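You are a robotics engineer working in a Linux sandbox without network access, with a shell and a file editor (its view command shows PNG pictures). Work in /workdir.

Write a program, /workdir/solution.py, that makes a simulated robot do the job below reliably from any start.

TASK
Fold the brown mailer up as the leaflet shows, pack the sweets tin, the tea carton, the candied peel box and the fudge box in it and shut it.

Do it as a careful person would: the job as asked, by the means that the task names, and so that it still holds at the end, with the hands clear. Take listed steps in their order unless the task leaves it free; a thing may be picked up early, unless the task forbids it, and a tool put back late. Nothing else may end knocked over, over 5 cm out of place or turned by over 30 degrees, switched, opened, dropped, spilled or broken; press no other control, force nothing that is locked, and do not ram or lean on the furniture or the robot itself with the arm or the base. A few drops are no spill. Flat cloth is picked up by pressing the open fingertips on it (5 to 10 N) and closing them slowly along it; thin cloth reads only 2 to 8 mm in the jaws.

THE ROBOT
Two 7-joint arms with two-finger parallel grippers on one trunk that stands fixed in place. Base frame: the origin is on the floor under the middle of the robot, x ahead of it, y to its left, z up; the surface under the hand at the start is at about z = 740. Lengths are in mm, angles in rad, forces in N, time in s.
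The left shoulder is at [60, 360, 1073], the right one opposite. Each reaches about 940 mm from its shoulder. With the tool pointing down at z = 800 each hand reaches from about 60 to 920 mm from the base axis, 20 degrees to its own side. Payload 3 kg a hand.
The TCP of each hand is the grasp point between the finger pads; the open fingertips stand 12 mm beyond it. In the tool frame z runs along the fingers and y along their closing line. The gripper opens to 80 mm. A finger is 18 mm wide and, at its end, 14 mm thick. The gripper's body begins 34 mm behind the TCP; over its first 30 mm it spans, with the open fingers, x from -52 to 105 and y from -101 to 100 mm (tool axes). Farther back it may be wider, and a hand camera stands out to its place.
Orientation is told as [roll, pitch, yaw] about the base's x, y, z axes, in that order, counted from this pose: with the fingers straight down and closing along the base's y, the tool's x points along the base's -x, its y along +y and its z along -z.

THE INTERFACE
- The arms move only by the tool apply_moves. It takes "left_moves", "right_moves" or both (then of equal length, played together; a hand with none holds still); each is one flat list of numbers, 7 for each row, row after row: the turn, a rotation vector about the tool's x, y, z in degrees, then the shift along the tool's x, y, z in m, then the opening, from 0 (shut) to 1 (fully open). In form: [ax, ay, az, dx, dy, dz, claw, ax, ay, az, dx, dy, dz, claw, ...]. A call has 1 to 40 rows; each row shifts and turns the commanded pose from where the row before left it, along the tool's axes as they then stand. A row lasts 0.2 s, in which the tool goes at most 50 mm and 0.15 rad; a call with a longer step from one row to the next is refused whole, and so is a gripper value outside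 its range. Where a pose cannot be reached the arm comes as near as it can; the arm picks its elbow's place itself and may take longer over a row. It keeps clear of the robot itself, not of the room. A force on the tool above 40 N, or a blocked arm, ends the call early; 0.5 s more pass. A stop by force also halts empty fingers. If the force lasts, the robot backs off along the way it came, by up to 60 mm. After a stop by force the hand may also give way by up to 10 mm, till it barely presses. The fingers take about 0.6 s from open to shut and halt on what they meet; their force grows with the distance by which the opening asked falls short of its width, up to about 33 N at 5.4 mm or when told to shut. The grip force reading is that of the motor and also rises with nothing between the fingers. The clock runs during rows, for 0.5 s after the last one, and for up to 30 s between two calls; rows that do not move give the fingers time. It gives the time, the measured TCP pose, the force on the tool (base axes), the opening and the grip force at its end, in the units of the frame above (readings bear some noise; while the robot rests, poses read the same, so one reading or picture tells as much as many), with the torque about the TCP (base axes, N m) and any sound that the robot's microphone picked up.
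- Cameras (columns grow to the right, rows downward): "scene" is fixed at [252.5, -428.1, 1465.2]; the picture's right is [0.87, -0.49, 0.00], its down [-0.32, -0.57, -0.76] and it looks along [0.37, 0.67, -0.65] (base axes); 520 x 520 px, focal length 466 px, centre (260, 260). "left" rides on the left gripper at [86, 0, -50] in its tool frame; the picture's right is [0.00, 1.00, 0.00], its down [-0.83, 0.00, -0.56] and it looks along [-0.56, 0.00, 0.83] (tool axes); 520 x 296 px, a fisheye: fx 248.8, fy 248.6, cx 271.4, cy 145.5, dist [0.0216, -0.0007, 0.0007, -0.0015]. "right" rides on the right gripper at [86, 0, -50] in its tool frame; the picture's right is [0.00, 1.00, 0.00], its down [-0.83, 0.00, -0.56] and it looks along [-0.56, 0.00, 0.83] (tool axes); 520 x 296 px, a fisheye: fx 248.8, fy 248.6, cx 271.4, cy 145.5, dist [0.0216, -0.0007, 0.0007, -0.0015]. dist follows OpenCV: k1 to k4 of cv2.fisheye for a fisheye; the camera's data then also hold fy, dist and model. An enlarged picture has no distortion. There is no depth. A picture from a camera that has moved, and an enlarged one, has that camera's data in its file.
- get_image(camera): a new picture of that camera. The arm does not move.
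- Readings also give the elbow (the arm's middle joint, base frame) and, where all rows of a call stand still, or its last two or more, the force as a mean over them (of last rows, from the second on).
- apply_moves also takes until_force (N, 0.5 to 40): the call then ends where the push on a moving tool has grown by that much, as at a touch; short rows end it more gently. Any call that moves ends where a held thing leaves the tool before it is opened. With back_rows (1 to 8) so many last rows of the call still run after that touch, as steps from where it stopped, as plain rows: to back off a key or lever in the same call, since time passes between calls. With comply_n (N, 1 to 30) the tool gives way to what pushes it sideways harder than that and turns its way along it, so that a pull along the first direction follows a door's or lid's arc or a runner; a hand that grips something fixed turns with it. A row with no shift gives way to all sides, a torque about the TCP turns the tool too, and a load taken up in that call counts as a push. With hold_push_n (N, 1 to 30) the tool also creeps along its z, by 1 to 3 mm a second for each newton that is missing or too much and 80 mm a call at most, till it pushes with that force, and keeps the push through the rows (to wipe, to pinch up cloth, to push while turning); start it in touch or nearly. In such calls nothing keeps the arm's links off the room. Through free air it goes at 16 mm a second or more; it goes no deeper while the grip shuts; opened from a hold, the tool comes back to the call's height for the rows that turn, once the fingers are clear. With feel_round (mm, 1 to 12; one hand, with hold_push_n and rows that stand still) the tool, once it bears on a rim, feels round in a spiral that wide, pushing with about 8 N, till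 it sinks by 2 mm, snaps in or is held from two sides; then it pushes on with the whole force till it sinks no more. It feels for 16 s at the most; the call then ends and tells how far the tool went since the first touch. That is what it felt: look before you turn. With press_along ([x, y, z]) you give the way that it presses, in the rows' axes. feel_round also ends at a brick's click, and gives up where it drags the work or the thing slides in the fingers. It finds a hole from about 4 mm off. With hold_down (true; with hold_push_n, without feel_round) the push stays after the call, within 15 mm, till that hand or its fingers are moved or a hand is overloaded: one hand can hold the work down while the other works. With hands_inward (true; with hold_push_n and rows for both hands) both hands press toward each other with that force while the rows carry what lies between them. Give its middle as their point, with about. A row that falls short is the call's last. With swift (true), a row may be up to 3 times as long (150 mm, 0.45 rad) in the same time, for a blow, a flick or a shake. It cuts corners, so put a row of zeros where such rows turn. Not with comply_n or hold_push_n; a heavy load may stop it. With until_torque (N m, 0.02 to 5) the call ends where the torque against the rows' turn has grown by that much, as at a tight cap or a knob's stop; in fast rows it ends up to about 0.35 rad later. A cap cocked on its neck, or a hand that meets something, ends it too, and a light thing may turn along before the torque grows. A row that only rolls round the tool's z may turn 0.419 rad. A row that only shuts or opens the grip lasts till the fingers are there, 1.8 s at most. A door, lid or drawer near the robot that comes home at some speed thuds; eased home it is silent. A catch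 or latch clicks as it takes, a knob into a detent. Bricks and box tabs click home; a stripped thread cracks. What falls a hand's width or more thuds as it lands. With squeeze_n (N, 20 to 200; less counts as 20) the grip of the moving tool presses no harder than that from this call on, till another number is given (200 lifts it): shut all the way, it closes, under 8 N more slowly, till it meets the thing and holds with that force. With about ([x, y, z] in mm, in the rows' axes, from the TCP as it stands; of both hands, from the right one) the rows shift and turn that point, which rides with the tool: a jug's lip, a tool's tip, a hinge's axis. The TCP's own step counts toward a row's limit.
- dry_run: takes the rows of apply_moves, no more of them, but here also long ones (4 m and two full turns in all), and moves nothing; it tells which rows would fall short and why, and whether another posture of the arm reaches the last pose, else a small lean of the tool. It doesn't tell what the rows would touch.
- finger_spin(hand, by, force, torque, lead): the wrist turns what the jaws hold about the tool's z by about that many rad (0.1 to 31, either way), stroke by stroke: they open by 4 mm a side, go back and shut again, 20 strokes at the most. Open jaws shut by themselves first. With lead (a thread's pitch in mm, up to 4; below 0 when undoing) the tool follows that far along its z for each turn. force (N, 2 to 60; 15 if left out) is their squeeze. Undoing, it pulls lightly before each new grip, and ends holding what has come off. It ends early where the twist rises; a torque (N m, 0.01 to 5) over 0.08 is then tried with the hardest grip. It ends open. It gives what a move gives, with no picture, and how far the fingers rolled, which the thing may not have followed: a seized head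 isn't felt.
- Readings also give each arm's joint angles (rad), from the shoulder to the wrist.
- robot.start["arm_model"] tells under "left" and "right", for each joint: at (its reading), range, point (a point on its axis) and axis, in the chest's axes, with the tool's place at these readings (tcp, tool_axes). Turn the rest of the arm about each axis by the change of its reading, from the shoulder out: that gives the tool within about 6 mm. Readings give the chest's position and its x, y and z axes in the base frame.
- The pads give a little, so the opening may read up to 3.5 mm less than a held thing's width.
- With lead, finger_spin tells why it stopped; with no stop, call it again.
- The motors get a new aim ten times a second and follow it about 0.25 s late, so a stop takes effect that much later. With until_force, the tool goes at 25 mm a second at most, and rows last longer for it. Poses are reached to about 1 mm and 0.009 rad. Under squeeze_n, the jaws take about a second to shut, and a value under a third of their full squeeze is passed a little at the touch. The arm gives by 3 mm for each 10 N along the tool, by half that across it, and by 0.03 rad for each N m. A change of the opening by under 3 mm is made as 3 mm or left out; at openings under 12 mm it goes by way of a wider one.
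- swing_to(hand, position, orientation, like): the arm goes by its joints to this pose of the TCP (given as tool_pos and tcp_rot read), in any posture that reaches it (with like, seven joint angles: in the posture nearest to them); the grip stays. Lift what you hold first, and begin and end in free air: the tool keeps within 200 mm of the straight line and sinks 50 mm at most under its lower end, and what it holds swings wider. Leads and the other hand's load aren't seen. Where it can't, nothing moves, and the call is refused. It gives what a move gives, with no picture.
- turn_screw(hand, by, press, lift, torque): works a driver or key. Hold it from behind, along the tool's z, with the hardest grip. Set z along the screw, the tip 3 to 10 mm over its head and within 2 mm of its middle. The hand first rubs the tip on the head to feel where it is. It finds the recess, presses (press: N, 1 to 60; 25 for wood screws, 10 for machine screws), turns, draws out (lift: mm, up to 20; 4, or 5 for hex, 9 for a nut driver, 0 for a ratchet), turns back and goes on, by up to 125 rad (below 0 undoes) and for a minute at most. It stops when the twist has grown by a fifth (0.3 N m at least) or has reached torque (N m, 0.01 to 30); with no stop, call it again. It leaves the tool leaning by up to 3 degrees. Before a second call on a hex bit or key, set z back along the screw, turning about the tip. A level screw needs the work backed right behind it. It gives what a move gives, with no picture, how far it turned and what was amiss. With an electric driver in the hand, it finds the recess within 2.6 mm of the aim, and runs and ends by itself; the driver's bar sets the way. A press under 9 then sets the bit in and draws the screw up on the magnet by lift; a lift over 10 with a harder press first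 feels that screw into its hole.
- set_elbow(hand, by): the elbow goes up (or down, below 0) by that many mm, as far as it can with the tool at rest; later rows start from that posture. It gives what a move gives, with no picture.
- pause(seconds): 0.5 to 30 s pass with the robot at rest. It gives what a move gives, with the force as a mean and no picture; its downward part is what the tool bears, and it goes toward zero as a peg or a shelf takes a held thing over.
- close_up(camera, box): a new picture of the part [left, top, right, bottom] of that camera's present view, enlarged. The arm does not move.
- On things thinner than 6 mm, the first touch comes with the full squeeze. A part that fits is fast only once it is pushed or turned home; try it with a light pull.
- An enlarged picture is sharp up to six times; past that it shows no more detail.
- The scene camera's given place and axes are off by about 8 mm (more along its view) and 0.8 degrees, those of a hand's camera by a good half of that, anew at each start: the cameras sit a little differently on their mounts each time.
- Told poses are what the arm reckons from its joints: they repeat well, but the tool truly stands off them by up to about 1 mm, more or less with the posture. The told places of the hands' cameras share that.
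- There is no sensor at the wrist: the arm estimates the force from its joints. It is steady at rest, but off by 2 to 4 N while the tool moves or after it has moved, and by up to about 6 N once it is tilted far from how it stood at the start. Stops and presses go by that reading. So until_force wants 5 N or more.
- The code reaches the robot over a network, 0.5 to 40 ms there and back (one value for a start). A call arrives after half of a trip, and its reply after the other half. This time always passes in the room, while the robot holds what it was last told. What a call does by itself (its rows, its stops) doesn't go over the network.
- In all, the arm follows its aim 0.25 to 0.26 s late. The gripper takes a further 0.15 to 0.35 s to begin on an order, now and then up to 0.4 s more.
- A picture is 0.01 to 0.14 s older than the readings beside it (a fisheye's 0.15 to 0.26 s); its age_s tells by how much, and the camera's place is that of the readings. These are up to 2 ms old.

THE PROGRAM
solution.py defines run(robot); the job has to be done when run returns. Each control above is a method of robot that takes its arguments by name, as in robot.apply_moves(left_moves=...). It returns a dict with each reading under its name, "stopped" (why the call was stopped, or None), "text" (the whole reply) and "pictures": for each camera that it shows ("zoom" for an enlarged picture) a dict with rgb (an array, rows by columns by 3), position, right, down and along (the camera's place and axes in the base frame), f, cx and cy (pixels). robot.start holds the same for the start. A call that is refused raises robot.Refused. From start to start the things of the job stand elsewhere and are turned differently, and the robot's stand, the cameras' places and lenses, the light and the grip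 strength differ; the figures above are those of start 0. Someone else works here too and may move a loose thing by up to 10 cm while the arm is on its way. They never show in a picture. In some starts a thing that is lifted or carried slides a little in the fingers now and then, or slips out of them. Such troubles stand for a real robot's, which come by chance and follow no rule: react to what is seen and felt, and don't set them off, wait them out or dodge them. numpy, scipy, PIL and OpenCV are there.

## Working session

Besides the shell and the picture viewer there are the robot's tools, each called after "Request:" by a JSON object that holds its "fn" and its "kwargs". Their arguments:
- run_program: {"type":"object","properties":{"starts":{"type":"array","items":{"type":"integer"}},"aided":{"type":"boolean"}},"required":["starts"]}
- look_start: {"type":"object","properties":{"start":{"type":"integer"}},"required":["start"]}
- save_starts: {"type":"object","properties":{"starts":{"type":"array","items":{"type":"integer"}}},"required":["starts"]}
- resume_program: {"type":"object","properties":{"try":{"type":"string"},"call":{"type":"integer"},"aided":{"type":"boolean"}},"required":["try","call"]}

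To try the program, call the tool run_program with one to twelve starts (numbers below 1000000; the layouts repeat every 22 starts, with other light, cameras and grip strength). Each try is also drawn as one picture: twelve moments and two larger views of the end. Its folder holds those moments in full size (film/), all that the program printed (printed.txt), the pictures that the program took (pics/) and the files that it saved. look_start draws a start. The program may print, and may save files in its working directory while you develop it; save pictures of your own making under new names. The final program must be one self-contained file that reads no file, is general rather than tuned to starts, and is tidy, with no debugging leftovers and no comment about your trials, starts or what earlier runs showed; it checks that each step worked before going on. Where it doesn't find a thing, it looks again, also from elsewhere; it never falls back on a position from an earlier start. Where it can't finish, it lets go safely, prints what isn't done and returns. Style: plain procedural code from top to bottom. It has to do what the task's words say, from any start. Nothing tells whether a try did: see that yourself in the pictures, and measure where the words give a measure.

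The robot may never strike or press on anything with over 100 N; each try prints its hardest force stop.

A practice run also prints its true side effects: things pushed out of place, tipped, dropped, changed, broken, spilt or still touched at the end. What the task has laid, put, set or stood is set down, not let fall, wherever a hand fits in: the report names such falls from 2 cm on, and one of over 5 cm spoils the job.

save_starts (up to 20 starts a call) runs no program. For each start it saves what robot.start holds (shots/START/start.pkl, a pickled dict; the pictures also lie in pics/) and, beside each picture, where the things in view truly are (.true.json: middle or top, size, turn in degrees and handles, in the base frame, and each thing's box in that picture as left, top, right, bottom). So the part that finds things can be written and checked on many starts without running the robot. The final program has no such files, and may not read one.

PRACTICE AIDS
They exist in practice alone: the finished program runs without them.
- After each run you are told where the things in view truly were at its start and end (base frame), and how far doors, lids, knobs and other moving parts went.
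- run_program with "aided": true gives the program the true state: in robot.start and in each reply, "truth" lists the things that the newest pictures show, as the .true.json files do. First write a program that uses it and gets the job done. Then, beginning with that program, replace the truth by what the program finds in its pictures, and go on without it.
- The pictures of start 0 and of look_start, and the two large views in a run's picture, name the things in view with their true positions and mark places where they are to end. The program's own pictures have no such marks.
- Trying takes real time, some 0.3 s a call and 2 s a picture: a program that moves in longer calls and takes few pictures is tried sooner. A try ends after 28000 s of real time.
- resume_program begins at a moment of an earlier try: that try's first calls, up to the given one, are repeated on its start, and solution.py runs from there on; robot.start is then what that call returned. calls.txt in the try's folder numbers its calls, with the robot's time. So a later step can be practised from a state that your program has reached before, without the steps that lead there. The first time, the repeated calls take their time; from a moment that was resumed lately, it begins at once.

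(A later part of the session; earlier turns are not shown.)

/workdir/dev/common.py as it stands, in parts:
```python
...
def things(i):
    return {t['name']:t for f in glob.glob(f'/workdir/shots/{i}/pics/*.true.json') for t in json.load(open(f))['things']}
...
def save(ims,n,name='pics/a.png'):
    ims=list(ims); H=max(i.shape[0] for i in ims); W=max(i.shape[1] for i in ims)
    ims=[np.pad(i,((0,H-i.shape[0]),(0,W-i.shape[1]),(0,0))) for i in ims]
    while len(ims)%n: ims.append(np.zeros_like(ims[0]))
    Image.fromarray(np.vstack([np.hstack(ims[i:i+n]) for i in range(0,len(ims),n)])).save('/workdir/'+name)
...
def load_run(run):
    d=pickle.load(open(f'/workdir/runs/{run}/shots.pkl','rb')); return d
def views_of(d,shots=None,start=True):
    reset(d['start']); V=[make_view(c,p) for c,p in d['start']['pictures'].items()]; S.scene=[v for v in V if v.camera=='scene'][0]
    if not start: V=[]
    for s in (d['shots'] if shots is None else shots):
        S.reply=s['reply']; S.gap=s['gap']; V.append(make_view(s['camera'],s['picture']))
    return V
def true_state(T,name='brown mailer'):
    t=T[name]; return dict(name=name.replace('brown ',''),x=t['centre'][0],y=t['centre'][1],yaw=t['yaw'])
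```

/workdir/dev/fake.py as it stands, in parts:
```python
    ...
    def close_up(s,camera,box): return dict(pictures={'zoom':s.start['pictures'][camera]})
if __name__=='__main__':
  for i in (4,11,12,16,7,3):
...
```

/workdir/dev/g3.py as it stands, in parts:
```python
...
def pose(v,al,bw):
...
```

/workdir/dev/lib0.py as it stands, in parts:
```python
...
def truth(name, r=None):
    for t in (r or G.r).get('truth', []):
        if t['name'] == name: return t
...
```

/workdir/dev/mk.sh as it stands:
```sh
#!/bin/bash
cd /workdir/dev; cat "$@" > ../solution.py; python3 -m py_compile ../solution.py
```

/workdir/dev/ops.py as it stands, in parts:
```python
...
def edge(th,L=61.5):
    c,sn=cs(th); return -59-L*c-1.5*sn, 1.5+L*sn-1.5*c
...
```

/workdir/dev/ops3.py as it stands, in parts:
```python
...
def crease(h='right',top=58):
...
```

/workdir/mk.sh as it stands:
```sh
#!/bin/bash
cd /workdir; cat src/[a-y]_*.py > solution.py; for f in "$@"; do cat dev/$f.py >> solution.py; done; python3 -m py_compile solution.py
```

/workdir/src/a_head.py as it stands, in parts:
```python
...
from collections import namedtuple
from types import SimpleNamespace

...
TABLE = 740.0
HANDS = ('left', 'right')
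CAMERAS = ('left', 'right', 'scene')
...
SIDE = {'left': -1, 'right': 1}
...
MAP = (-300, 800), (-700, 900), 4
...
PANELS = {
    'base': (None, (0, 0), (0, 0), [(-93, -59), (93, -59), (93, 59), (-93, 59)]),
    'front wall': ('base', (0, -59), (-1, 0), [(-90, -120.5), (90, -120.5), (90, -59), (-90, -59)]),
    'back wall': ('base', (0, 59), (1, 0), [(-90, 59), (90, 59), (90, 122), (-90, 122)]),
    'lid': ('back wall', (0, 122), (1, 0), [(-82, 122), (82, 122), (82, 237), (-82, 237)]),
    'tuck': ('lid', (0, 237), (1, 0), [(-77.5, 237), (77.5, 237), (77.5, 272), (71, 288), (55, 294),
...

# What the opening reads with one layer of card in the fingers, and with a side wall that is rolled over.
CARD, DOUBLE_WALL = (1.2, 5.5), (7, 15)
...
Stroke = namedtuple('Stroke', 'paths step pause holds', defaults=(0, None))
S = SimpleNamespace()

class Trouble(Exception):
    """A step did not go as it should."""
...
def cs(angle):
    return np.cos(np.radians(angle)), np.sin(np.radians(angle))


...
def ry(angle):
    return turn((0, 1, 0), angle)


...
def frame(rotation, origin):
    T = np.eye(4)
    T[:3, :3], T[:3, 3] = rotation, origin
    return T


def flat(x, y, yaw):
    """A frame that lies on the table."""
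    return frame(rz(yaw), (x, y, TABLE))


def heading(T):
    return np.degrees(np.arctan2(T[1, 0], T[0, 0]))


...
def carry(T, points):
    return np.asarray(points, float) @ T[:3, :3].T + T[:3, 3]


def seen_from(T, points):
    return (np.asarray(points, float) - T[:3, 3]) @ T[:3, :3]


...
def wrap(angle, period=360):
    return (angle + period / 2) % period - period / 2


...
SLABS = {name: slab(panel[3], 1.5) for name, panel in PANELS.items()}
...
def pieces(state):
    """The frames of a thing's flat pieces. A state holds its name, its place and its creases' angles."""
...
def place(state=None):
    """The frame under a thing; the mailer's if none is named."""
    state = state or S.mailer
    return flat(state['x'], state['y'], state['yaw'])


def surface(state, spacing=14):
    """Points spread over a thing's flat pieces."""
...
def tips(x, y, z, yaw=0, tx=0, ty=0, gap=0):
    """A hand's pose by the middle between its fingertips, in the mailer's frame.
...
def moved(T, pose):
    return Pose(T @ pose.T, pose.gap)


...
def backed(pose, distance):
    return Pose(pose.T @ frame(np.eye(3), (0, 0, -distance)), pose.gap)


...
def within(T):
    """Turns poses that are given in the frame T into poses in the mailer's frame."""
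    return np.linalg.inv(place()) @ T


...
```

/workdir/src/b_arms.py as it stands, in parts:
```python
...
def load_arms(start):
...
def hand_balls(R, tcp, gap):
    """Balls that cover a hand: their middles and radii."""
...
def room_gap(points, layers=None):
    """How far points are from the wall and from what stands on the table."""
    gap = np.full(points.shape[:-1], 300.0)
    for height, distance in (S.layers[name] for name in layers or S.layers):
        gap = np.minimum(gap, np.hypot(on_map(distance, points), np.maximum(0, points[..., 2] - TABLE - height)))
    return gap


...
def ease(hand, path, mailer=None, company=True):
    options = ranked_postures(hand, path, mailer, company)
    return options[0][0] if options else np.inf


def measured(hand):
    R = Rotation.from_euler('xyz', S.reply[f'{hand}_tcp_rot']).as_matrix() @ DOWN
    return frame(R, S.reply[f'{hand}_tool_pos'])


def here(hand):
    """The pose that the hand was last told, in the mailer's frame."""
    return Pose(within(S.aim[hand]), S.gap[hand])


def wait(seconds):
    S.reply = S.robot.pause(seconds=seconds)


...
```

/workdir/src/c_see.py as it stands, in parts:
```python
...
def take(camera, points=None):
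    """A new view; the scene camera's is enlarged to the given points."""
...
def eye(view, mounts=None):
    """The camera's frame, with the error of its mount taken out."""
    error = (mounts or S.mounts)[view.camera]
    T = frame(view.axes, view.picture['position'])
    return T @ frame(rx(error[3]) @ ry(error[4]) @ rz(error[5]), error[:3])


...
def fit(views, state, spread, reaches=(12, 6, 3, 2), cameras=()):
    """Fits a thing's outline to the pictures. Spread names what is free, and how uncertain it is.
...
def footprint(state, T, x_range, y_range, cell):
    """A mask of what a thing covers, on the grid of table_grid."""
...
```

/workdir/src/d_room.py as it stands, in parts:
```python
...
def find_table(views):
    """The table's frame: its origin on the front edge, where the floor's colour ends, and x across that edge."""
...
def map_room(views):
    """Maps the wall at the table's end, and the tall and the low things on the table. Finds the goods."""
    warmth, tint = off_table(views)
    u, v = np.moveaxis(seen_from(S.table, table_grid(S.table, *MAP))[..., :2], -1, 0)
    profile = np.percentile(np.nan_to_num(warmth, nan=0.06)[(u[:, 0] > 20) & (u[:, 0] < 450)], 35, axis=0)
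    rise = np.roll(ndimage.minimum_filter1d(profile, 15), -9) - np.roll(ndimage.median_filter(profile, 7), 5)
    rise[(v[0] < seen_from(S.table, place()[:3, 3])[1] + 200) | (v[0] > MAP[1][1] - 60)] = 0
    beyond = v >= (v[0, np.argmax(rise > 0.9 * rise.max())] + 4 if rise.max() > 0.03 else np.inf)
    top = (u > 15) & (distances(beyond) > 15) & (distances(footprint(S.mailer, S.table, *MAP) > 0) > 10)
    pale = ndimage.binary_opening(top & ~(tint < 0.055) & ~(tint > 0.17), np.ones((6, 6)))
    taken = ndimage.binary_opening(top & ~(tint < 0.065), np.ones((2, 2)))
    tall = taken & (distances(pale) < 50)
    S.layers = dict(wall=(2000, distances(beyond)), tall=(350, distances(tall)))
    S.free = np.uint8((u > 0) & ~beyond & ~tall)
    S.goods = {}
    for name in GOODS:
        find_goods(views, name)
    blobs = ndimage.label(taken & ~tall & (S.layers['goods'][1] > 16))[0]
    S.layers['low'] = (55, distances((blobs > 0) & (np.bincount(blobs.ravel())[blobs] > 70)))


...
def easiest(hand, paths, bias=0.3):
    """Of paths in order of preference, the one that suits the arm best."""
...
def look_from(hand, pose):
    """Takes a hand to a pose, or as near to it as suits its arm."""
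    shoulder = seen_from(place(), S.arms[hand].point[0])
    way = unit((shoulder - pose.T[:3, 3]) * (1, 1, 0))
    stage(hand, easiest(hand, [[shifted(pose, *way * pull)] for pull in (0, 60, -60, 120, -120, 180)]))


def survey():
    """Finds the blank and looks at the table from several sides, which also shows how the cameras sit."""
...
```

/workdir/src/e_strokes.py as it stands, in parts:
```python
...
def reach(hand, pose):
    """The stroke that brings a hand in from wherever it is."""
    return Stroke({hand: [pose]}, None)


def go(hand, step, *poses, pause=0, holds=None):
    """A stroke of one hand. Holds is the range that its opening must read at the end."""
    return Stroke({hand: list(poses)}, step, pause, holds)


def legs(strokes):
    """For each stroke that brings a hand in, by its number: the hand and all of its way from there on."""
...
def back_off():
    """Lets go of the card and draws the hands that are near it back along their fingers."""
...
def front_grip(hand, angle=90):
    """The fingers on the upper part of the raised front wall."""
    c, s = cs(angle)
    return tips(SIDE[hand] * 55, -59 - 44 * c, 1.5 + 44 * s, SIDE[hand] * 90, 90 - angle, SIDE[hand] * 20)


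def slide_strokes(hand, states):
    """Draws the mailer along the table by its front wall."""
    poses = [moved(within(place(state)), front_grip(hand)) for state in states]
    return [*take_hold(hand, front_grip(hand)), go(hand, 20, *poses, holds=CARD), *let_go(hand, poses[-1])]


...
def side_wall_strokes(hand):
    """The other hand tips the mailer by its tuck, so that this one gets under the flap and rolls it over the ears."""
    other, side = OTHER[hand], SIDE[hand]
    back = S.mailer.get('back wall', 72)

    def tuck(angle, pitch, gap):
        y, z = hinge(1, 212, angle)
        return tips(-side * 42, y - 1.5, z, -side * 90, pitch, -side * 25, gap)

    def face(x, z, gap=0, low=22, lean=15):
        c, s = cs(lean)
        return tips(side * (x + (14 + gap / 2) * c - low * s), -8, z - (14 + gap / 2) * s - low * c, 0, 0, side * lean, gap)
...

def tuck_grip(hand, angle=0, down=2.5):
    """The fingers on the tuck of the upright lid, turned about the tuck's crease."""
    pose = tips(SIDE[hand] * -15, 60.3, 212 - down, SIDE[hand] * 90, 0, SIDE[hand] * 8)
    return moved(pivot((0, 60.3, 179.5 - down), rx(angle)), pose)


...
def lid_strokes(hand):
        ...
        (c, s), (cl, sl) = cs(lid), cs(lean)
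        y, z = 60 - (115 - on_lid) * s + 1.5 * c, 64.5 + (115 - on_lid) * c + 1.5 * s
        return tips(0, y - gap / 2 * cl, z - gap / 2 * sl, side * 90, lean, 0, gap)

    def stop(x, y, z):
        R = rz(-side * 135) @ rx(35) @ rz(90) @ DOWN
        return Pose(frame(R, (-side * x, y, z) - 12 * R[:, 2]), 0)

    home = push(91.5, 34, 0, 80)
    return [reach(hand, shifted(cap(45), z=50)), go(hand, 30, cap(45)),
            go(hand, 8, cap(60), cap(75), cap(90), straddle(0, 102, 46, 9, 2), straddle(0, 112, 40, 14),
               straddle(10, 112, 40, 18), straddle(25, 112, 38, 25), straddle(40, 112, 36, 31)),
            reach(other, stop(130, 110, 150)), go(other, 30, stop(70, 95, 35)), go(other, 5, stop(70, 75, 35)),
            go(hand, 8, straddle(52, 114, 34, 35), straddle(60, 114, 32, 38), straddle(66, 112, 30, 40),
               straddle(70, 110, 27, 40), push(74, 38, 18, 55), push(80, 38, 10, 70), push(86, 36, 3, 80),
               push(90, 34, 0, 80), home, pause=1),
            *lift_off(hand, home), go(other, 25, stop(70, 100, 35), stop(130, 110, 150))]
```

```bash
cd /workdir; sed -i 's/home = push(91.5, 34, 0, 80)/home = push(91.5, 38, 0, 80)/; s/push(86, 36, 3, 80)/push(86, 38, 3, 80)/; s/push(90, 34, 0, 80)/push(90, 38, 0, 80)/' src/e_strokes.py
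cat > dev/p1.py <<'E'
exec(open('/workdir/dev/common.py').read())
d=load_run('072_start1'); V=views_of(d); S.mailer=true_state(d['truth'])
print([ (k,v.get('now')) for k,v in d['truth'].items()])
def folded(n): return False
OPS=dict(front=(front_wall_strokes,{}),back=(back_wall_strokes,{'front wall':90}),ear=(ear_strokes,{'front wall':90,'back wall':77}),side=(side_wall_strokes,{'front wall':90,'back wall':77}),
 wing=(wing_strokes,{'front wall':90,'back wall':90}),tuck=(tuck_strokes,{'front wall':90,'back wall':90}),lid=(lid_strokes,{'front wall':90,'back wall':90,'lid':40,'tuck':100}))
t0=time.time()
for x,y,yaw in ((505,137,-90),(400,137,-90),(320,137,-90),(480,60,-90),(480,220,-90),(575,-235,-95),(500,-220,-110)):
    out=[]
    for k,(f,a) in OPS.items():
        S.mailer=dict(name='mailer',x=x,y=y,yaw=yaw,**{k:v for k,v in a.items()})
        for h in HANDS:
            out.append(f'{k}-{h[0]} '+'/'.join(f'{ease(hh,p,None,False):.1f}' for hh,p in legs(f(h)).values()))
    print(x,y,yaw,' '.join(out))
print(time.time()-t0)
E
python3 dev/p1.py
```

```text
[('brown mailer', None), ('sweets tin', None), ('brown mailer inside', None), ('tea carton', None), ('candied peel box', None), ('fudge box', None), ('brown mailer right back ear', 0.0), ('brown mailer back wall', -0.0), ('brown mailer right outer wall', -0.0), ('brown mailer right wall top', 0.0), ('brown mailer right lid wing', 0.0), ('brown mailer lid', -0.0), ('brown mailer right inner wall', 0.0), ('brown mailer right front ear', -0.0), ('brown mailer front wall', 0.0), ('brown mailer left back ear', 0.0), ('holder side', None), ('brown mailer left front ear', -0.0), ('brown mailer left inner wall', 0.0), ('brown mailer left outer wall', -0.0), ('brown mailer left wall top', 0.0), ('brown mailer left lid wing',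 0.0)]
505 137 -90 front-l 0.0/2.7 front-r 0.0/1.0 back-l 0.0/0.0/0.0/0.1 back-r 0.0/0.1/0.0/inf ear-l 0.0/0.0/0.9 ear-r 0.0/0.0/0.0 side-l 0.0/0.0 side-r 0.0/0.0 wing-l 0.0/0.0 wing-r 0.0/0.0 tuck-l 2.4 tuck-r 0.0 lid-l 0.0/0.0 lid-r 0.0/0.0
400 137 -90 front-l 0.0/inf front-r 0.0/1.5 back-l 0.0/0.0/0.0/0.0 back-r 0.0/1.5/0.8/2.6 ear-l 0.0/0.7/inf ear-r 0.8/0.0/0.0 side-l 0.0/1.4 side-r 0.0/0.0 wing-l 0.0/0.0 wing-r 0.0/0.0 tuck-l 1.7 tuck-r 0.0 lid-l 0.1/0.0 lid-r 0.0/0.0
320 137 -90 front-l 0.0/inf front-r 0.0/1.0 back-l 0.0/0.0/0.0/0.1 back-r 0.0/inf/inf/0.0 ear-l 0.0/4.3/inf ear-r inf/0.1/0.0 side-l 0.1/inf side-r 0.4/1.1 wing-l 0.0/0.5 wing-r 0.0/0.0 tuck-l 6.7 tuck-r 0.0 lid-l 1.6/0.0 lid-r 0.0/0.0
480 60 -90 front-l 0.0/1.9 front-r 0.0/1.4 back-l 0.0/0.0/0.0/0.1 back-r 0.0/0.2/0.0/inf ear-l 0.0/0.1/0.9 ear-r 0.0/0.1/0.0 side-l 0.0/0.0 side-r 0.0/0.0 wing-l 0.0/0.0 wing-r 0.0/0.0 tuck-l 0.5 tuck-r 0.0 lid-l 0.0/0.0 lid-r 0.0/0.0
480 220 -90 front-l 0.0/17.6 front-r 0.0/1.3 back-l 0.0/0.0/0.0/0.0 back-r 0.0/0.2/0.0/inf ear-l 0.0/0.0/2.6 ear-r 0.0/0.0/0.0 side-l 0.0/0.0 side-r 0.0/0.0 wing-l 0.0/0.0 wing-r 0.0/0.0 tuck-l 11.6 tuck-r 0.0 lid-l 0.3/0.0 lid-r 0.0/0.0
575 -235 -95 front-l 0.0/0.0 front-r inf/1.6 back-l inf/0.0/0.0/inf back-r 0.0/168.6/0.0/inf ear-l 0.0/0.0/0.0 ear-r 0.0/0.0/0.2 side-l 0.0/0.0 side-r inf/0.0 wing-l 0.0/0.0 wing-r inf/0.0 tuck-l inf tuck-r 5.4 lid-l inf/0.0 lid-r 0.0/inf
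500 -220 -110 front-l 0.0/0.0 front-r inf/2.9 back-l 3.8/0.4/0.0/inf back-r 0.0/15.7/0.0/0.0 ear-l 0.0/0.0/0.0 ear-r 0.0/0.2/inf side-l 0.0/0.0 side-r 1.4/0.4 wing-l 0.0/0.0 wing-r 0.0/0.0 tuck-l 0.2 tuck-r 0.9 lid-l 0.0/0.0 lid-r 0.0/inf
9.261975526809692
```

```bash
cd /workdir; python3 - <<'E'
p='src/e_strokes.py'; s=open(p).read()
s=s.replace("back = S.mailer.get('back wall', 72)","back = np.clip(S.mailer.get('back wall', 0), 62, 100)")
s+='''# The leaflet's steps: how each is done, which hands can do it, and the creases that it folds.
STEPS = [Step('raising the front wall', front_wall_strokes, HANDS, ['front wall']),
         Step('raising the back wall', back_wall_strokes, HANDS, ['back wall']),
         *(Step(f'folding the {hand} ears in', ear_strokes, [hand], [f'{hand} back ear', f'{hand} front ear'])
           for hand in HANDS),
         *(Step(f'rolling the {hand} side wall over', side_wall_strokes, [hand],
                [f'{hand} outer wall', f'{hand} wall top', f'{hand} inner wall']) for hand in HANDS),
         Step('packing the goods', filling_strokes, HANDS, []),
         *(Step(f'folding the {hand} wing', wing_strokes, [hand], [f'{hand} wing']) for hand in HANDS),
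         Step('folding the tuck', tuck_strokes, HANDS, ['tuck']),
         Step('shutting the lid', lid_strokes, HANDS, ['lid'])]


def goal(crease):
    return GOALS[crease.replace('left ', '').replace('right ', '')]


def folded(crease):
    return goal(crease)[0] <= S.mailer.get(crease, 0) <= goal(crease)[2]


'''
s=s.replace('''def tuck_grip(''','''def over_slot(side, z, gap=0):
    """The hand over one half of the box, with a thing's underside at the height z. It leans away from the lid."""
    return moved(frame(ry(-7 * side), (34 * side, 3, z)), tips(0, 0, 10, 0, 16, 0, gap))


def filling_strokes(hand):
    return [reach(hand, over_slot(SIDE[hand], 90, 45)), go(hand, 30, *(
        over_slot(side, z, 45) for side, z in ((SIDE[hand], 10), (SIDE[hand], 90), (-SIDE[hand], 90), (-SIDE[hand], 10))))]


def tuck_grip(''')
open(p,'w').write(s)
p='src/a_head.py'; s=open(p).read()
s=s.replace("""# What the opening reads""","""# The least, the usual and the greatest angle at which each crease rests once it is folded.
GOALS = {'front wall': (72, 90, 120), 'back wall': (60, 80, 115), 'back ear': (58, 80, 135), 'front ear': (58, 85, 135),
         'outer wall': (82, 90, 100), 'wall top': (50, 80, 110), 'inner wall': (70, 100, 130), 'wing': (85, 94, 130),
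         'tuck': (36, 52, 130), 'lid': (83, 90, 100)}
# What the opening reads""")
s=s.replace("""S = SimpleNamespace()""","""Step = namedtuple('Step', 'name strokes hands creases')
S = SimpleNamespace()""")
open(p,'w').write(s)
E
cat > src/f_plan.py <<'E'
# ---------------------------------------------------------------- where the mailer should lie

def spot(state):
    return np.array([state['x'], state['y'], state['yaw']])


def put(state, where):
    return {**state, **dict(zip(('x', 'y', 'yaw'), where))}


def at_spots(spots, points):
    """Points of the mailer's frame in the base frame, for each of many spots (x, y, yaw)."""
    (c, s), (x, y, z) = cs(spots[..., 2:]), np.asarray(points, float).T
    return np.stack([spots[..., :1] + c * x - s * y, spots[..., 1:2] + s * x + c * y, TABLE + z + 0 * c], -1)


def glide(start, end, count):
    """Spots on the way from one to another, with the middle of the blank going straight."""
    t = np.linspace(0, 1, count + 1)[1:, None]
    start, end = start[..., None, :], end[..., None, :]
    spots = start + t * np.concatenate([(end - start)[..., :2], wrap((end - start)[..., 2:])], -1)
    first, middle, last = (at_spots(where, [(0, 60, 0)])[..., 0, :2] for where in (start, spots, end))
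    spots[..., :2] += first + t * (last - first) - middle
    return spots


def outline(state):
    """Points along the edges of the mailer's pieces, in its own frame."""
    frames = pieces(put(state, (0, 0, 0)))
    return np.vstack([carry(T, SLABS[name].points[::4]) for name, T in frames.items()]) - (0, 0, TABLE)


def in_the_way(spots, card, edge):
    """A cost for card that runs into other things, and for a base that is not this far from the table's edge."""
    points = at_spots(spots, card)
    fixed = np.maximum(0, 1 - room_gap(points, ('wall', 'tall', 'low')) / 16) ** 2
    loose = np.maximum(0, 1 - room_gap(points, ('goods',)) / 12) ** 2
    base = seen_from(S.table, at_spots(spots, [(-93, -59, 0), (93, -59, 0), (93, 59, 0), (-93, 59, 0)]))[..., 0]
    return 2 * fixed.sum(-1) + 0.5 * loose.sum(-1) + (np.maximum(0, edge - base.min(-1)) / 8) ** 2


def brushing(spots, path):
    """A cost for a hand that comes close to other things on its path."""
    balls = [hand_balls(pose.T[:3, :3], pose.T[:3, 3], pose.gap) for pose in path]
    middles, radii = (np.concatenate(part) for part in zip(*balls))
    kept = np.unique(np.round(np.c_[middles / 16, radii]), axis=0, return_index=True)[1]
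    points = at_spots(spots, middles[kept])
    gap = np.minimum(room_gap(points, ('wall', 'tall')) - 18, room_gap(points, ('low', 'goods')) - 6)
    return (np.maximum(0, radii[kept] - gap).max(-1) / 8) ** 2


def stretching(spots, hand, path):
    """A quick guess at the strain of a path, by how far it takes the wrist from the shoulder."""
    wrists = at_spots(spots, [backed(pose, 210).T[:3, 3] for pose in path]) - S.arms[hand].point[1]
    far = np.linalg.norm(wrists, axis=-1)
    return (np.maximum(0, np.maximum(far - 730, 330 - far)).max(-1) / 20) ** 2


def effort(strokes, state, limit=np.inf):
    """How hard strokes are on a mailer in this state. The sum is broken off at the limit."""
    total = 0
    for hand, path in legs(strokes).values():
        if total < limit:
            total += brushing(spot(state), path) + ease(hand, path, state, False)
    return total


def easiest_way(step, state, limit=np.inf):
    """The least effort with which a step can be done, and its strokes."""
    best, chosen = limit, step.strokes(step.hands[-1])
    for strokes in map(step.strokes, step.hands):
        cost = effort(strokes, state, best) if best > 0.3 else np.inf
        if cost < best:
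            best, chosen = cost, strokes
    return best, chosen


def outlook(number):
    """The steps from this one on: each with the state that it will meet, and whether it is bound to this spot."""
    state, ahead = dict(S.mailer), []
    for i, step in enumerate(STEPS[number:], number):
        ahead.append((step, state, i == number or not STEPS[number].creases))
        state = {**state, **{crease: goal(crease)[1] for crease in step.creases}}
    return ahead


def best_spot(spots, costs, ahead, edge):
    """Of spots with their own costs, the one at which the steps ahead are easiest."""
    rough = costs.copy()
    for step, state, bound in ahead:
        kept = np.argsort(rough)[:400 if rough.any() else None] if step != ahead[0][0] else np.arange(len(spots))
        card = in_the_way(spots[kept], outline(state), edge)
        ways = np.min([sum(brushing(spots[kept], path) + stretching(spots[kept], hand, path)
                           for hand, path in legs(step.strokes(hand)).values()) for hand in step.hands], 0)
        spots, costs, rough = spots[kept], costs[kept] + (card if bound else 0), rough[kept]
        rough += card + ways if bound else 0.2 * np.minimum(5, card + ways)
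    best, chosen = np.inf, None
    for tried in range(24):
        i = np.argmin(rough)
        if rough[i] > best - 0.3 or (tried >= 8 and best < 6):
            break
        total = costs[i]
        for step, state, bound in ahead:
            if total < best:
                cost = easiest_way(step, put(state, spots[i]), best - total if bound else 5)[0]
                total += cost if bound else 0.2 * cost
        if total < best:
            best, chosen = total, spots[i]
        rough[np.linalg.norm((spots - spots[i]) / (35, 35, 9), axis=1) < 1] = np.inf
    if chosen is None:
        raise Trouble('there is no place on the table where the arms can do it')
    return chosen, best


def awkward(spots):
    """A mild cost for spots that are not in front of the robot, with the lid away from it."""
    bearing = np.degrees(np.arctan2(spots[:, 1], spots[:, 0]))
    return ((np.hypot(spots[:, 0], spots[:, 1]) - 500) / 120) ** 2 + (wrap(spots[:, 2] + 90 - 0.4 * bearing) / 30) ** 2


def spot_at_edge():
    """A spot where the front wall juts over the table's edge, so that a finger can get under it."""
    v, yaw = (values.ravel() for values in np.meshgrid(np.arange(-400, 600, 12), np.arange(-130, -49, 4)))
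    c, s = cs(yaw)
    spots = np.c_[carry(S.table, np.c_[-(120.5 - 24) * s + 38 * np.abs(c) - 14, v, 0 * v])[:, :2], yaw + heading(S.table)]
    far = np.linalg.norm((spots - spot(S.mailer))[:, :2], axis=1) / 300 + np.abs(wrap(spots[:, 2] - S.mailer['yaw'])) / 90
    return best_spot(spots, 0.3 * awkward(spots) + far + (c / 0.5) ** 2, outlook(0)[:1], -30)


def spot_for(number):
    """A spot to which the mailer can be slid, and that suits this step and, if possible, the later ones."""
    spots = spot(S.mailer) + np.mgrid[-320:321:20, -320:321:20, -48:49:8].reshape(3, -1).T
    spots = spots[awkward(spots) < 4]
    spots = spots[in_the_way(spots, outline(S.mailer), 12) < 6]
    way = in_the_way(glide(spot(S.mailer), spots, 4)[:, :3], outline(S.mailer), -30).mean(1)
    grip_ease = np.min([stretching(spots, hand, [front_grip(hand)]) for hand in HANDS], 0)
    return best_spot(spots, 0.5 * awkward(spots) + way + grip_ease, outlook(number), 12)


E
cat > dev/p2.py <<'E'
exec(open('/workdir/dev/common.py').read())
def setup(i):
    f=f'/workdir/dev/maps/{i}.pkl'
    import glob
    run=os.path.basename(sorted(glob.glob(f'/workdir/runs/07[23]_start{i}'))[-1])
    d=load_run(run); V=views_of(d,d['shots'][:5]); T=true_state(d['truth'])
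    S.mailer,n,q=fit(V,T,dict(x=10,y=10,yaw=3),(12,8,5,3,2),CAMERAS)
    S.table=find_table(V); map_room(V); return V
def picture(states):
    im=np.full((*S.free.shape,3),200,np.uint8); im[:75]=120
    for k,c in (('wall',(255,0,0)),('tall',(255,0,255)),('low',(0,0,255)),('goods',(0,160,0))): im[S.layers[k][1]==0]=c
    for st,c in zip(states,[(120,80,30),(255,255,0),(0,255,255),(255,255,255),(0,0,0),(255,128,0),(128,0,255),(0,100,100)]):
        m=footprint(st,S.table,*MAP); im[(m>0)&(cv2.erode(m,np.ones((3,3)))==0)]=c
    return im[40:230,100:]
if __name__=='__main__':
  ims=[]
  for i in map(int,sys.argv[1:]):
    setup(i); sts=[S.mailer]; t0=time.time()
    p,c=spot_at_edge(); print(i,spot(S.mailer),'edge',p,round(c,1),round(time.time()-t0)); S.mailer=put(S.mailer,p); sts.append(S.mailer)
    for k,step in enumerate(STEPS):
        ah=outlook(k); cost=sum(easiest_way(s,st)[0]+(in_the_way(spot(st),outline(st),8) if k else 0) for s,st,b in ah if b)
        if 0<k<=6 and cost>2.5:
            t0=time.time(); p,c=spot_for(k); S.mailer=put(S.mailer,p); sts.append(S.mailer)
            print(f'   {step.name}: {cost:.1f} -> slide',p,f'{c:.1f} ({time.time()-t0:.0f}s)',f'{easiest_way(step,S.mailer)[0]:.1f}')
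        elif cost>1: print(f'   {step.name}: {cost:.1f}')
        S.mailer={**S.mailer,**{c:goal(c)[1] for c in step.creases}}
    ims.append(cv2.resize(picture(sts),None,fx=1.5,fy=1.5,interpolation=cv2.INTER_NEAREST))
  save(ims,3)
E
time python3 dev/p2.py 1 3 7 11 12 13 16 2
```

```text
1 [ 435.5  129.6 -100.3] edge [407.4 116.  -94. ] 1.7 1
   raising the front wall: 1.4
   folding the left ears in: inf -> slide [ 487.4   96.  -102. ] 1.1 (4s) 0.6
   folding the right ears in: 1.1
3 [481.5 257.3 -77.6] edge [412.7 239.6 -73.5] 1.1 1
   folding the left ears in: inf -> slide [ 472.7  239.6 -105.5] 2.0 (5s) 0.7
   packing the goods: 4.2 -> slide [472.7 159.6 -81.5] 0.0 (2s) 0.0
7 [671.  104.3  20.2] edge [512.8 152.  -78. ] 1.9 1
   folding the left ears in: 1.4
   packing the goods: 74.5 -> slide [512.8 -48.  -94. ] 0.0 (2s) 0.0
11 [ 372.8  152.3 -101.1] edge [358.3 128.  -98. ] 1.7 1
   raising the front wall: 1.1
   folding the left ears in: inf -> slide [ 478.3  108.  -106. ] 1.9 (2s) 0.7
   folding the right ears in: 1.8
   packing the goods: 3.2 -> slide [478.3  48.  -90. ] 0.3 (2s) 0.0
12 [ 553.  -343.6 -137.1] edge [ 485.2 -297.3 -130.5] 0.7 0
   raising the back wall: 233.7 -> slide [ 505.2 -317.3  -82.5] 4.8 (2s) 0.1Traceback (most recent call last):
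  File "/workdir/dev/p2.py", line 23, in <module>
    t0=time.time(); p,c=spot_for(k); S.mailer=put(S.mailer,p); sts.append(S.mailer)
                        ~~~~~~~~^^^
  File "/workdir/src/f_plan.py", line 137, in spot_for
    return best_spot(spots, 0.5 * awkward(spots) + way + grip_ease, outlook(number), 12)
  File "/workdir/src/f_plan.py", line 111, in best_spot
    raise Trouble('there is no place on the table where the arms can do it')
Trouble: there is no place on the table where the arms can do it

real	0m43.939s
user	0m42.387s
sys	0m1.883s
```

View /workdir/pics/a.png

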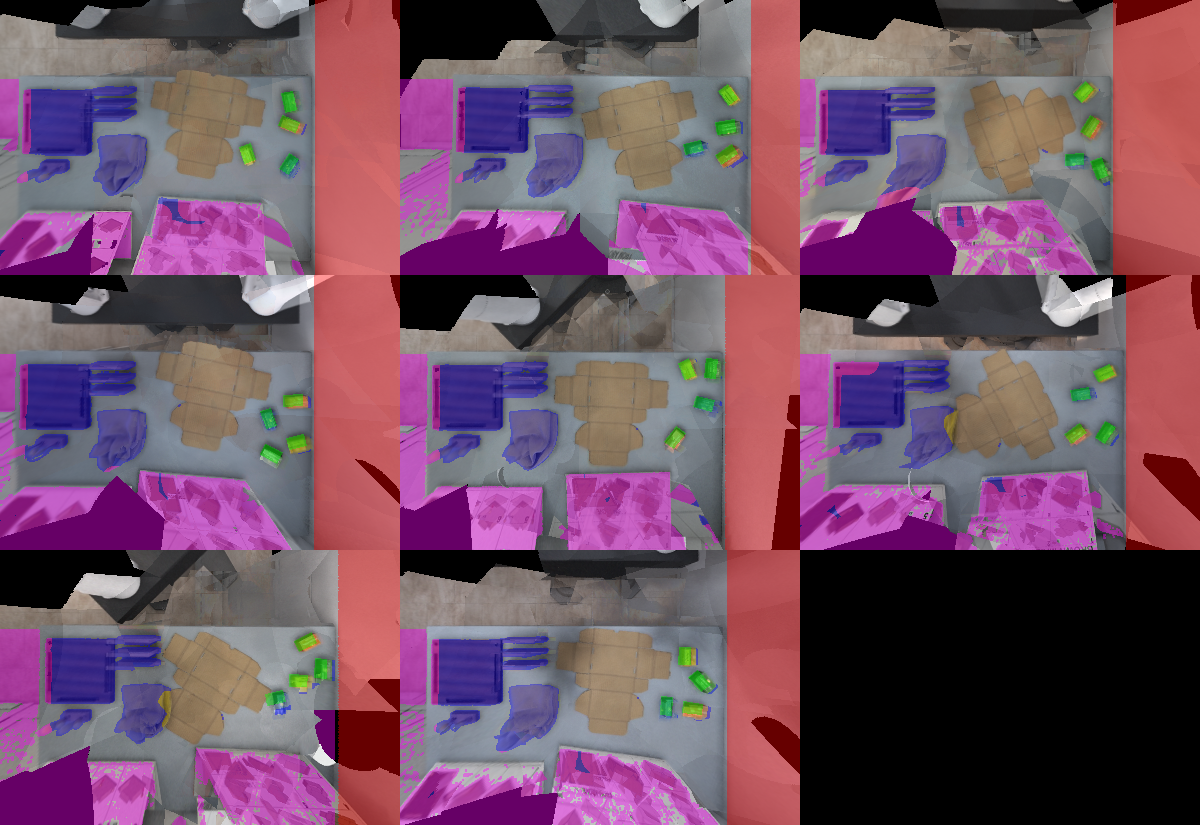

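```bash
cd /workdir; python3 - <<'E'
p='src/f_plan.py'; s=open(p).read()
s=s.replace("np.c_[-(120.5 - 24) * s + 38 * np.abs(c) - 14, v, 0 * v]","np.c_[-120.5 * s - 38 * np.abs(c) - 35, v, 0 * v]")
s=s.replace("    spots = np.c_[carry(S.table, np.c_[-120.5 * s - 38 * np.abs(c) - 35, v, 0 * v])[:, :2], yaw + heading(S.table)]","    spots = carry(S.table, np.c_[-120.5 * s - 38 * np.abs(c) - 35, v, 0 * v])\n    spots[:, 2] = yaw + heading(S.table)")
s+='''def overhang():
    """How far the flat front wall juts over the table's edge, at the least, where a finger would lift it."""
    return -seen_from(S.table, carry(place(), [(-38, -120.5, 0), (38, -120.5, 0)]))[:, 0].max()


def way_to(goal_spot):
    """Spots by which the flat blank gets to the goal with the least contact with other things."""
    start, card, random = spot(S.mailer), outline(S.mailer)[::2], np.random.default_rng(0)
    best = glide(start, goal_spot, 3)[:2]
    for spread in (1, 0.7, 0.45, 0.3, 0.15):
        vias = best + spread * random.normal(size=(250, 2, 3)) * (60, 60, 20)
        vias[0] = best
        stops = np.concatenate([np.tile(start, (250, 1, 1)), vias, np.tile(goal_spot, (250, 1, 1))], 1)
        ways = glide(stops[:, :-1], stops[:, 1:], 6)
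        lengths = np.linalg.norm(np.dstack([np.diff(stops[..., :2], axis=1), 3.5 * wrap(np.diff(stops[..., 2]))]), axis=2)
        pick = np.argmin((lengths * (1 + in_the_way(ways, card, -25).mean(2))).sum(1))
        best = vias[pick]
    return np.vstack([glide(a, b, 1 + int(length / 20)) for a, b, length in
                      zip(stops[pick], stops[pick, 1:], lengths[pick])])


def in_corner(corner, side, facing, out=0, z=0):
    """A shut finger in a corner of the blank's outline, or so far out of it."""
    (x, y), (c, s) = CORNERS[corner][0], cs(CORNERS[corner][1])
    return tips(side * (x + out * c), y + out * s, z, facing * side * 90)


def carry_strokes(fingers, spots):
    """Two shut fingers enclose the flat blank by corners of its outline and shove it along."""
    def both(step, T, *offsets):
        return Stroke({hand: [moved(at, in_corner(*finger, *offset)) for at in T for offset in offsets]
                       for hand, finger in fingers.items()}, step)

    frames = [within(flat(*where)) for where in spots]
    return [*(reach(hand, in_corner(*finger, 16, 50)) for hand, finger in fingers.items()),
            both(20, [np.eye(4)], (14, 8)), both(4, [np.eye(4)], (14, 0), (0, 0)), both(12, frames, (0, 0)),
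            both(6, frames[-1:], (5, 0), (7, 10)), both(30, frames[-1:], (7, 70))]


def shove(spots):
    """The strokes that take the blank farthest along these spots with one setting of the fingers."""
    spots = np.vstack([spot(S.mailer), spots])
    options = []
    for corners, side, facings in product(CORNER_PAIRS, (1, -1), ((1, 1), (1, -1), (-1, 1))):
        fingers = {hand: (corner, side * SIDE[hand], facing) for hand, corner, facing in zip(HANDS, corners, facings)}
        poses = {hand: in_corner(*finger) for hand, finger in fingers.items()}
        left, right = points = [at_spots(spots, [pose.T[:3, 3]])[:, 0] for pose in poses.values()]
        cost = sum(brushing(spots, [pose]) + stretching(spots, hand, [pose]) for hand, pose in poses.items())
        cost += (np.maximum(0, 140 - left[:, 1] + right[:, 1]) / 40) ** 2 + 0.5 * (min(facings) < 0)
        cost += (np.maximum(0, 4 - seen_from(S.table, points)[..., 0].min(0)) / 5) ** 2
        worst = np.maximum.accumulate(cost)
        options += [(worst[n] + 6 * (1 - n / (len(spots) - 1)) + 2 * (n < len(spots) - 1), n, fingers)
                    for n in range(len(spots) - 1, 0, -3)]
    best, chosen = 25, None
    for cost, n, fingers in sorted(options, key=lambda option: option[0])[:60]:
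        if cost < best - 0.3:
            strokes = carry_strokes(fingers, spots[1:n + 1])
            cost += effort(strokes, S.mailer, best - cost)
            if cost < best:
                best, chosen = cost, strokes
                print('   shove', fingers, n, len(spots) - 1, round(cost, 1))
    if not chosen:
        raise Trouble('the fingers cannot get at the blank')
    return chosen


def bring_to_edge():
    """Shoves the flat blank to where its front wall can be lifted."""
    target = None
    for _ in range(6):
        if 22 < overhang() < 52 and easiest_way(STEPS[0], S.mailer)[0] < (3 if target is None else 8):
            return
        if target is None:
            target = spot_at_edge()[0]
        play(shove(way_to(target)), company=False)
        inspect()
    raise Trouble("the blank does not get to the table's edge")


def make_room(number):
    """Slides the mailer by its front wall if this step would be hard to do where it lies."""
    ahead = outlook(number)
    cost = sum(easiest_way(step, state)[0] + in_the_way(spot(state), outline(state), 8)
               for step, state, bound in ahead if bound)
    if cost > 2.5:
        target, better = spot_for(number)
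        if better < cost + 2:
            states = [put(S.mailer, where) for where in glide(spot(S.mailer), target, 6)]
            play(easiest_way(Step('', lambda hand: slide_strokes(hand, states), HANDS, []), S.mailer)[1])
            inspect()


'''
open(p,'w').write(s)
p='src/a_head.py'; s=open(p).read()
s=s.replace("from types import","from itertools import product\nfrom types import")
s=s.replace("""# The least, the usual""","""# Where a shut finger fits into the corners of the blank's right side, with the way out; and the pairs that enclose it.
CORNERS = {'front': ((153.7, -75.7), -45), 'back': ((153.7, 75.7), 45), 'notch': ((109.5, 134.4), 21),
           'tuck': ((87.7, 252.2), 45)}
CORNER_PAIRS = [('notch', 'notch')] + [pair for corner in ('back', 'notch', 'tuck')
                                       for pair in (('front', corner), (corner, 'front'))]
# The least, the usual""")
open(p,'w').write(s)
E
cat > src/g_look.py <<'E'
# ---------------------------------------------------------------- looking at the mailer

def look_at_mailer():
    """Draws the hands aside, to where their cameras see the mailer from left and right, and takes pictures."""
    height = 260 if S.mailer.get('back wall', 0) > 30 else 190
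    poses = {hand: tips(SIDE[hand] * 220, -50 if height > 200 else 20, height, SIDE[hand] * 90, 0, SIDE[hand] * 10, 80)
             for hand in HANDS}
    for hand in sorted(HANDS, key=lambda hand: -SIDE[hand] * here(hand).T[0, 3], reverse=True):
        look_from(hand, poses[hand])
    wait(0.5)
    return [take('left'), take('right'), take('scene', surface(S.mailer))]


def inspect(creases=()):
    """Finds anew where the mailer lies and how its creases stand."""
    locate(look_at_mailer(), creases)


E
cat > src/y_main.py <<'E'
# ---------------------------------------------------------------- the job

def fold(number):
    """Does one of the leaflet's steps, and again if the pictures show that it did not take."""
    step = STEPS[number]
    for _ in range(3):
        try:
            if number == 0:
                bring_to_edge()
            elif not any(S.mailer.get(f'{hand} wing') for hand in HANDS):
                make_room(number)
            play(easiest_way(step, S.mailer)[1])
        except Trouble as trouble:
            print(f'While {step.name}: {trouble}.')
            back_off()
        inspect(step.creases)
        if all(map(folded, step.creases)):
            return
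    raise Trouble(f'{step.name} did not work')


def begin(robot):
    S.robot, S.reply, S.clicks, S.cast, S.layers = robot, robot.start, 0, {}, {}
    S.mounts = {camera: np.zeros(6) for camera in CAMERAS}
    S.aim = {hand: measured(hand) for hand in HANDS}
    S.gap = {hand: S.reply[f'{hand}_opening'] for hand in HANDS}
    load_arms(robot.start)


E
cat > dev/aid.py <<'E'
def true_mailer():
    T = S.robot.truth; t = T['brown mailer']
    st = dict(name='mailer', x=t['centre'][0], y=t['centre'][1], yaw=t['yaw'])
    for k, v in T.items():
        if 'now' in v and k.startswith('brown mailer ') and abs(v['now']) > 0.5: st[k[13:].replace('lid wing', 'wing').replace('lid tuck', 'tuck')] = v['now']
    return st
def short(st):
    return f"({st['x']:.1f},{st['y']:.1f},{st['yaw']:.1f}) " + ' '.join(f"{''.join(w[0] for w in k.split())}={v:.0f}" for k, v in st.items() if k in PANELS and abs(v) > 1.5)
_play = play
def play(strokes, company=True):
    t0 = S.reply['clock']; n0 = S.robot.n
    _play(strokes, company)
_move = move
def move(paths, step=40, spin=0.14, touch=None):
    r = _move(paths, step, spin, touch)
    for h in HANDS:
        f = np.linalg.norm(S.reply[f'{h}_force'])
        if f > 24: print(f'   force {h} {f:.0f} at call {S.robot.n}')
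    return r
E
cat > dev/m2.py <<'E'
def locate(views, creases=()):
    S.mailer = true_mailer(); print(f"[{S.robot.n} t={S.reply['clock']:.0f}] {S.tag}", short(S.mailer), 'tilt', S.robot.truth['brown mailer']['tilt'], 'clicks', S.clicks)
def main(robot):
    begin(robot); S.tag = 'survey'
    views = survey()
    S.mailer = fit(views, S.mailer, dict(x=10, y=10, yaw=3), (8, 5, 3, 2, 2), CAMERAS)[0]
    S.table = find_table(views); map_room(views); locate(views)
    try:
        for k in range(6):
            S.tag = STEPS[k].name; fold(k)
    except Trouble as e: print('GAVE UP', e)
E
cat > dev/p3.py <<'E'
exec(open('/workdir/dev/p2.py').read().split("if __name__")[0])
ims=[]
for i in map(int,sys.argv[1:]):
    setup(i); sts=[S.mailer]; t0=time.time(); print(i,overhang())
    p,c=spot_at_edge()
    for k in range(4):
        w=way_to(p)
        try: st=shove(w)
        except Trouble as e: print(e); break
        T=place()@st[4].paths['left'][-1].T@np.linalg.inv(st[3].paths['left'][-1].T)
        if k==0: sts+=[put(S.mailer,q) for q in w[len(w)//3-1::max(1,len(w)//3)]]
        S.mailer=put(S.mailer,(T[0,3],T[1,3],heading(T))); print(spot(S.mailer),round(overhang()),f'{time.time()-t0:.0f}s')
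        if np.abs(spot(S.mailer)-p).max()<1: break
    ims.append(cv2.resize(picture(sts),None,fx=1.5,fy=1.5,interpolation=cv2.INTER_NEAREST))
save(ims,3)
E
time python3 dev/p3.py 1 3 7 11 12 13 16 2
```

```text
1 -1.223364054765625
   shove {'left': ('notch', -1, 1), 'right': ('notch', 1, 1)} 5 5 0.0
[401.5 104.  -82. ] 35 2s
3 -48.16898964382967
   shove {'left': ('back', -1, 1), 'right': ('front', 1, -1)} 7 7 0.5
[393.5 275.4 -73.5] 35 2s
7 -323.6439590945008
   shove {'left': ('notch', 1, 1), 'right': ('front', -1, 1)} 8 20 5.6
[598.2 101.4 -13.6] -182 2s
   shove {'left': ('back', -1, 1), 'right': ('front', 1, 1)} 13 13 3.3
[494.9 116.  -74. ] 35 2s
11 9.60288746491824
   shove {'left': ('notch', -1, 1), 'right': ('notch', 1, 1)} 3 3 0.0
[357. 128. -90.] 35 2s
12 -47.046255982062476
   shove {'left': ('front', -1, 1), 'right': ('notch', 1, 1)} 6 6 7.9
[ 483.5 -295.6 -130.5] 35 1s
13 -194.64220979440483
   shove {'left': ('notch', -1, 1), 'right': ('notch', 1, 1)} 14 14 1.8
[312. 188. -90.] 35 2s
16 -104.68222073045112
   shove {'left': ('front', 1, 1), 'right': ('notch', -1, 1)} 3 9 12.4
[ 568.6 -313.6 -153.5] -48 1s
   shove {'left': ('front', 1, 1), 'right': ('notch', -1, 1)} 3 6 18.5
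   shove {'left': ('front', 1, -1), 'right': ('notch', -1, 1)} 3 6 17.4
[ 547.8 -284.  -143.6] -1 2s
   shove {'left': ('front', -1, 1), 'right': ('notch', 1, 1)} 3 3 2.0
[ 523.5 -267.7 -134.5] 35 2s
2 -23.54950967785976
   shove {'left': ('back', -1, 1), 'right': ('front', 1, 1)} 6 6 1.1
   shove {'left': ('back', -1, 1), 'right': ('front', 1, -1)} 6 6 0.7
[499.5 152.  -78. ] 35 2s
real	0m25.316s
user	0m24.787s
sys	0m0.961s
```

View /workdir/pics/a.png

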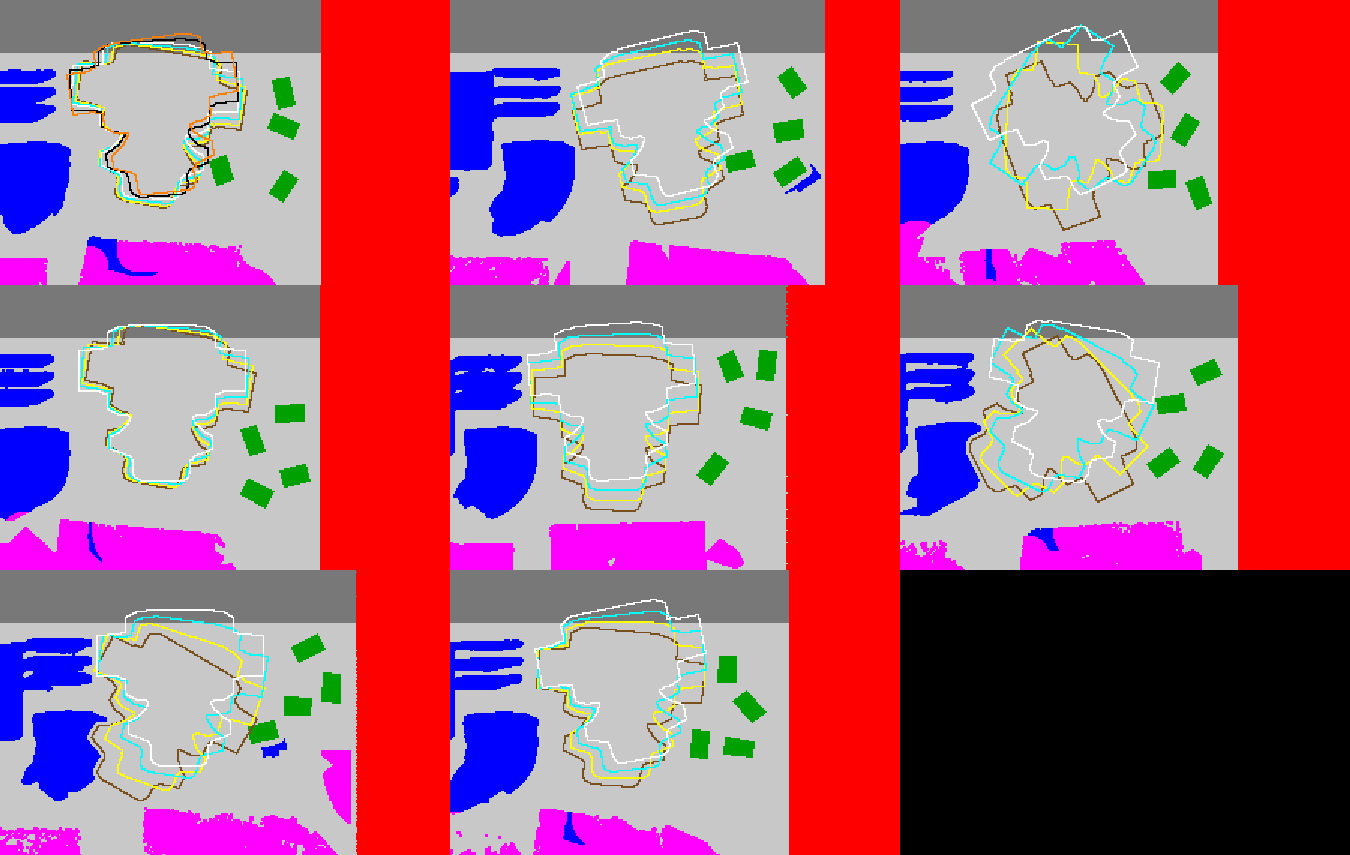

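```bash
cd /workdir; sed -i 's/(c \/ 0.5) \*\* 2/(c \/ 0.25) ** 2/' src/f_plan.py; sed -i 's/\[blobs\] > 70/[blobs] > 160/' src/d_room.py; ./mk.sh tail0 aid m2
```

```text
(no output)
```

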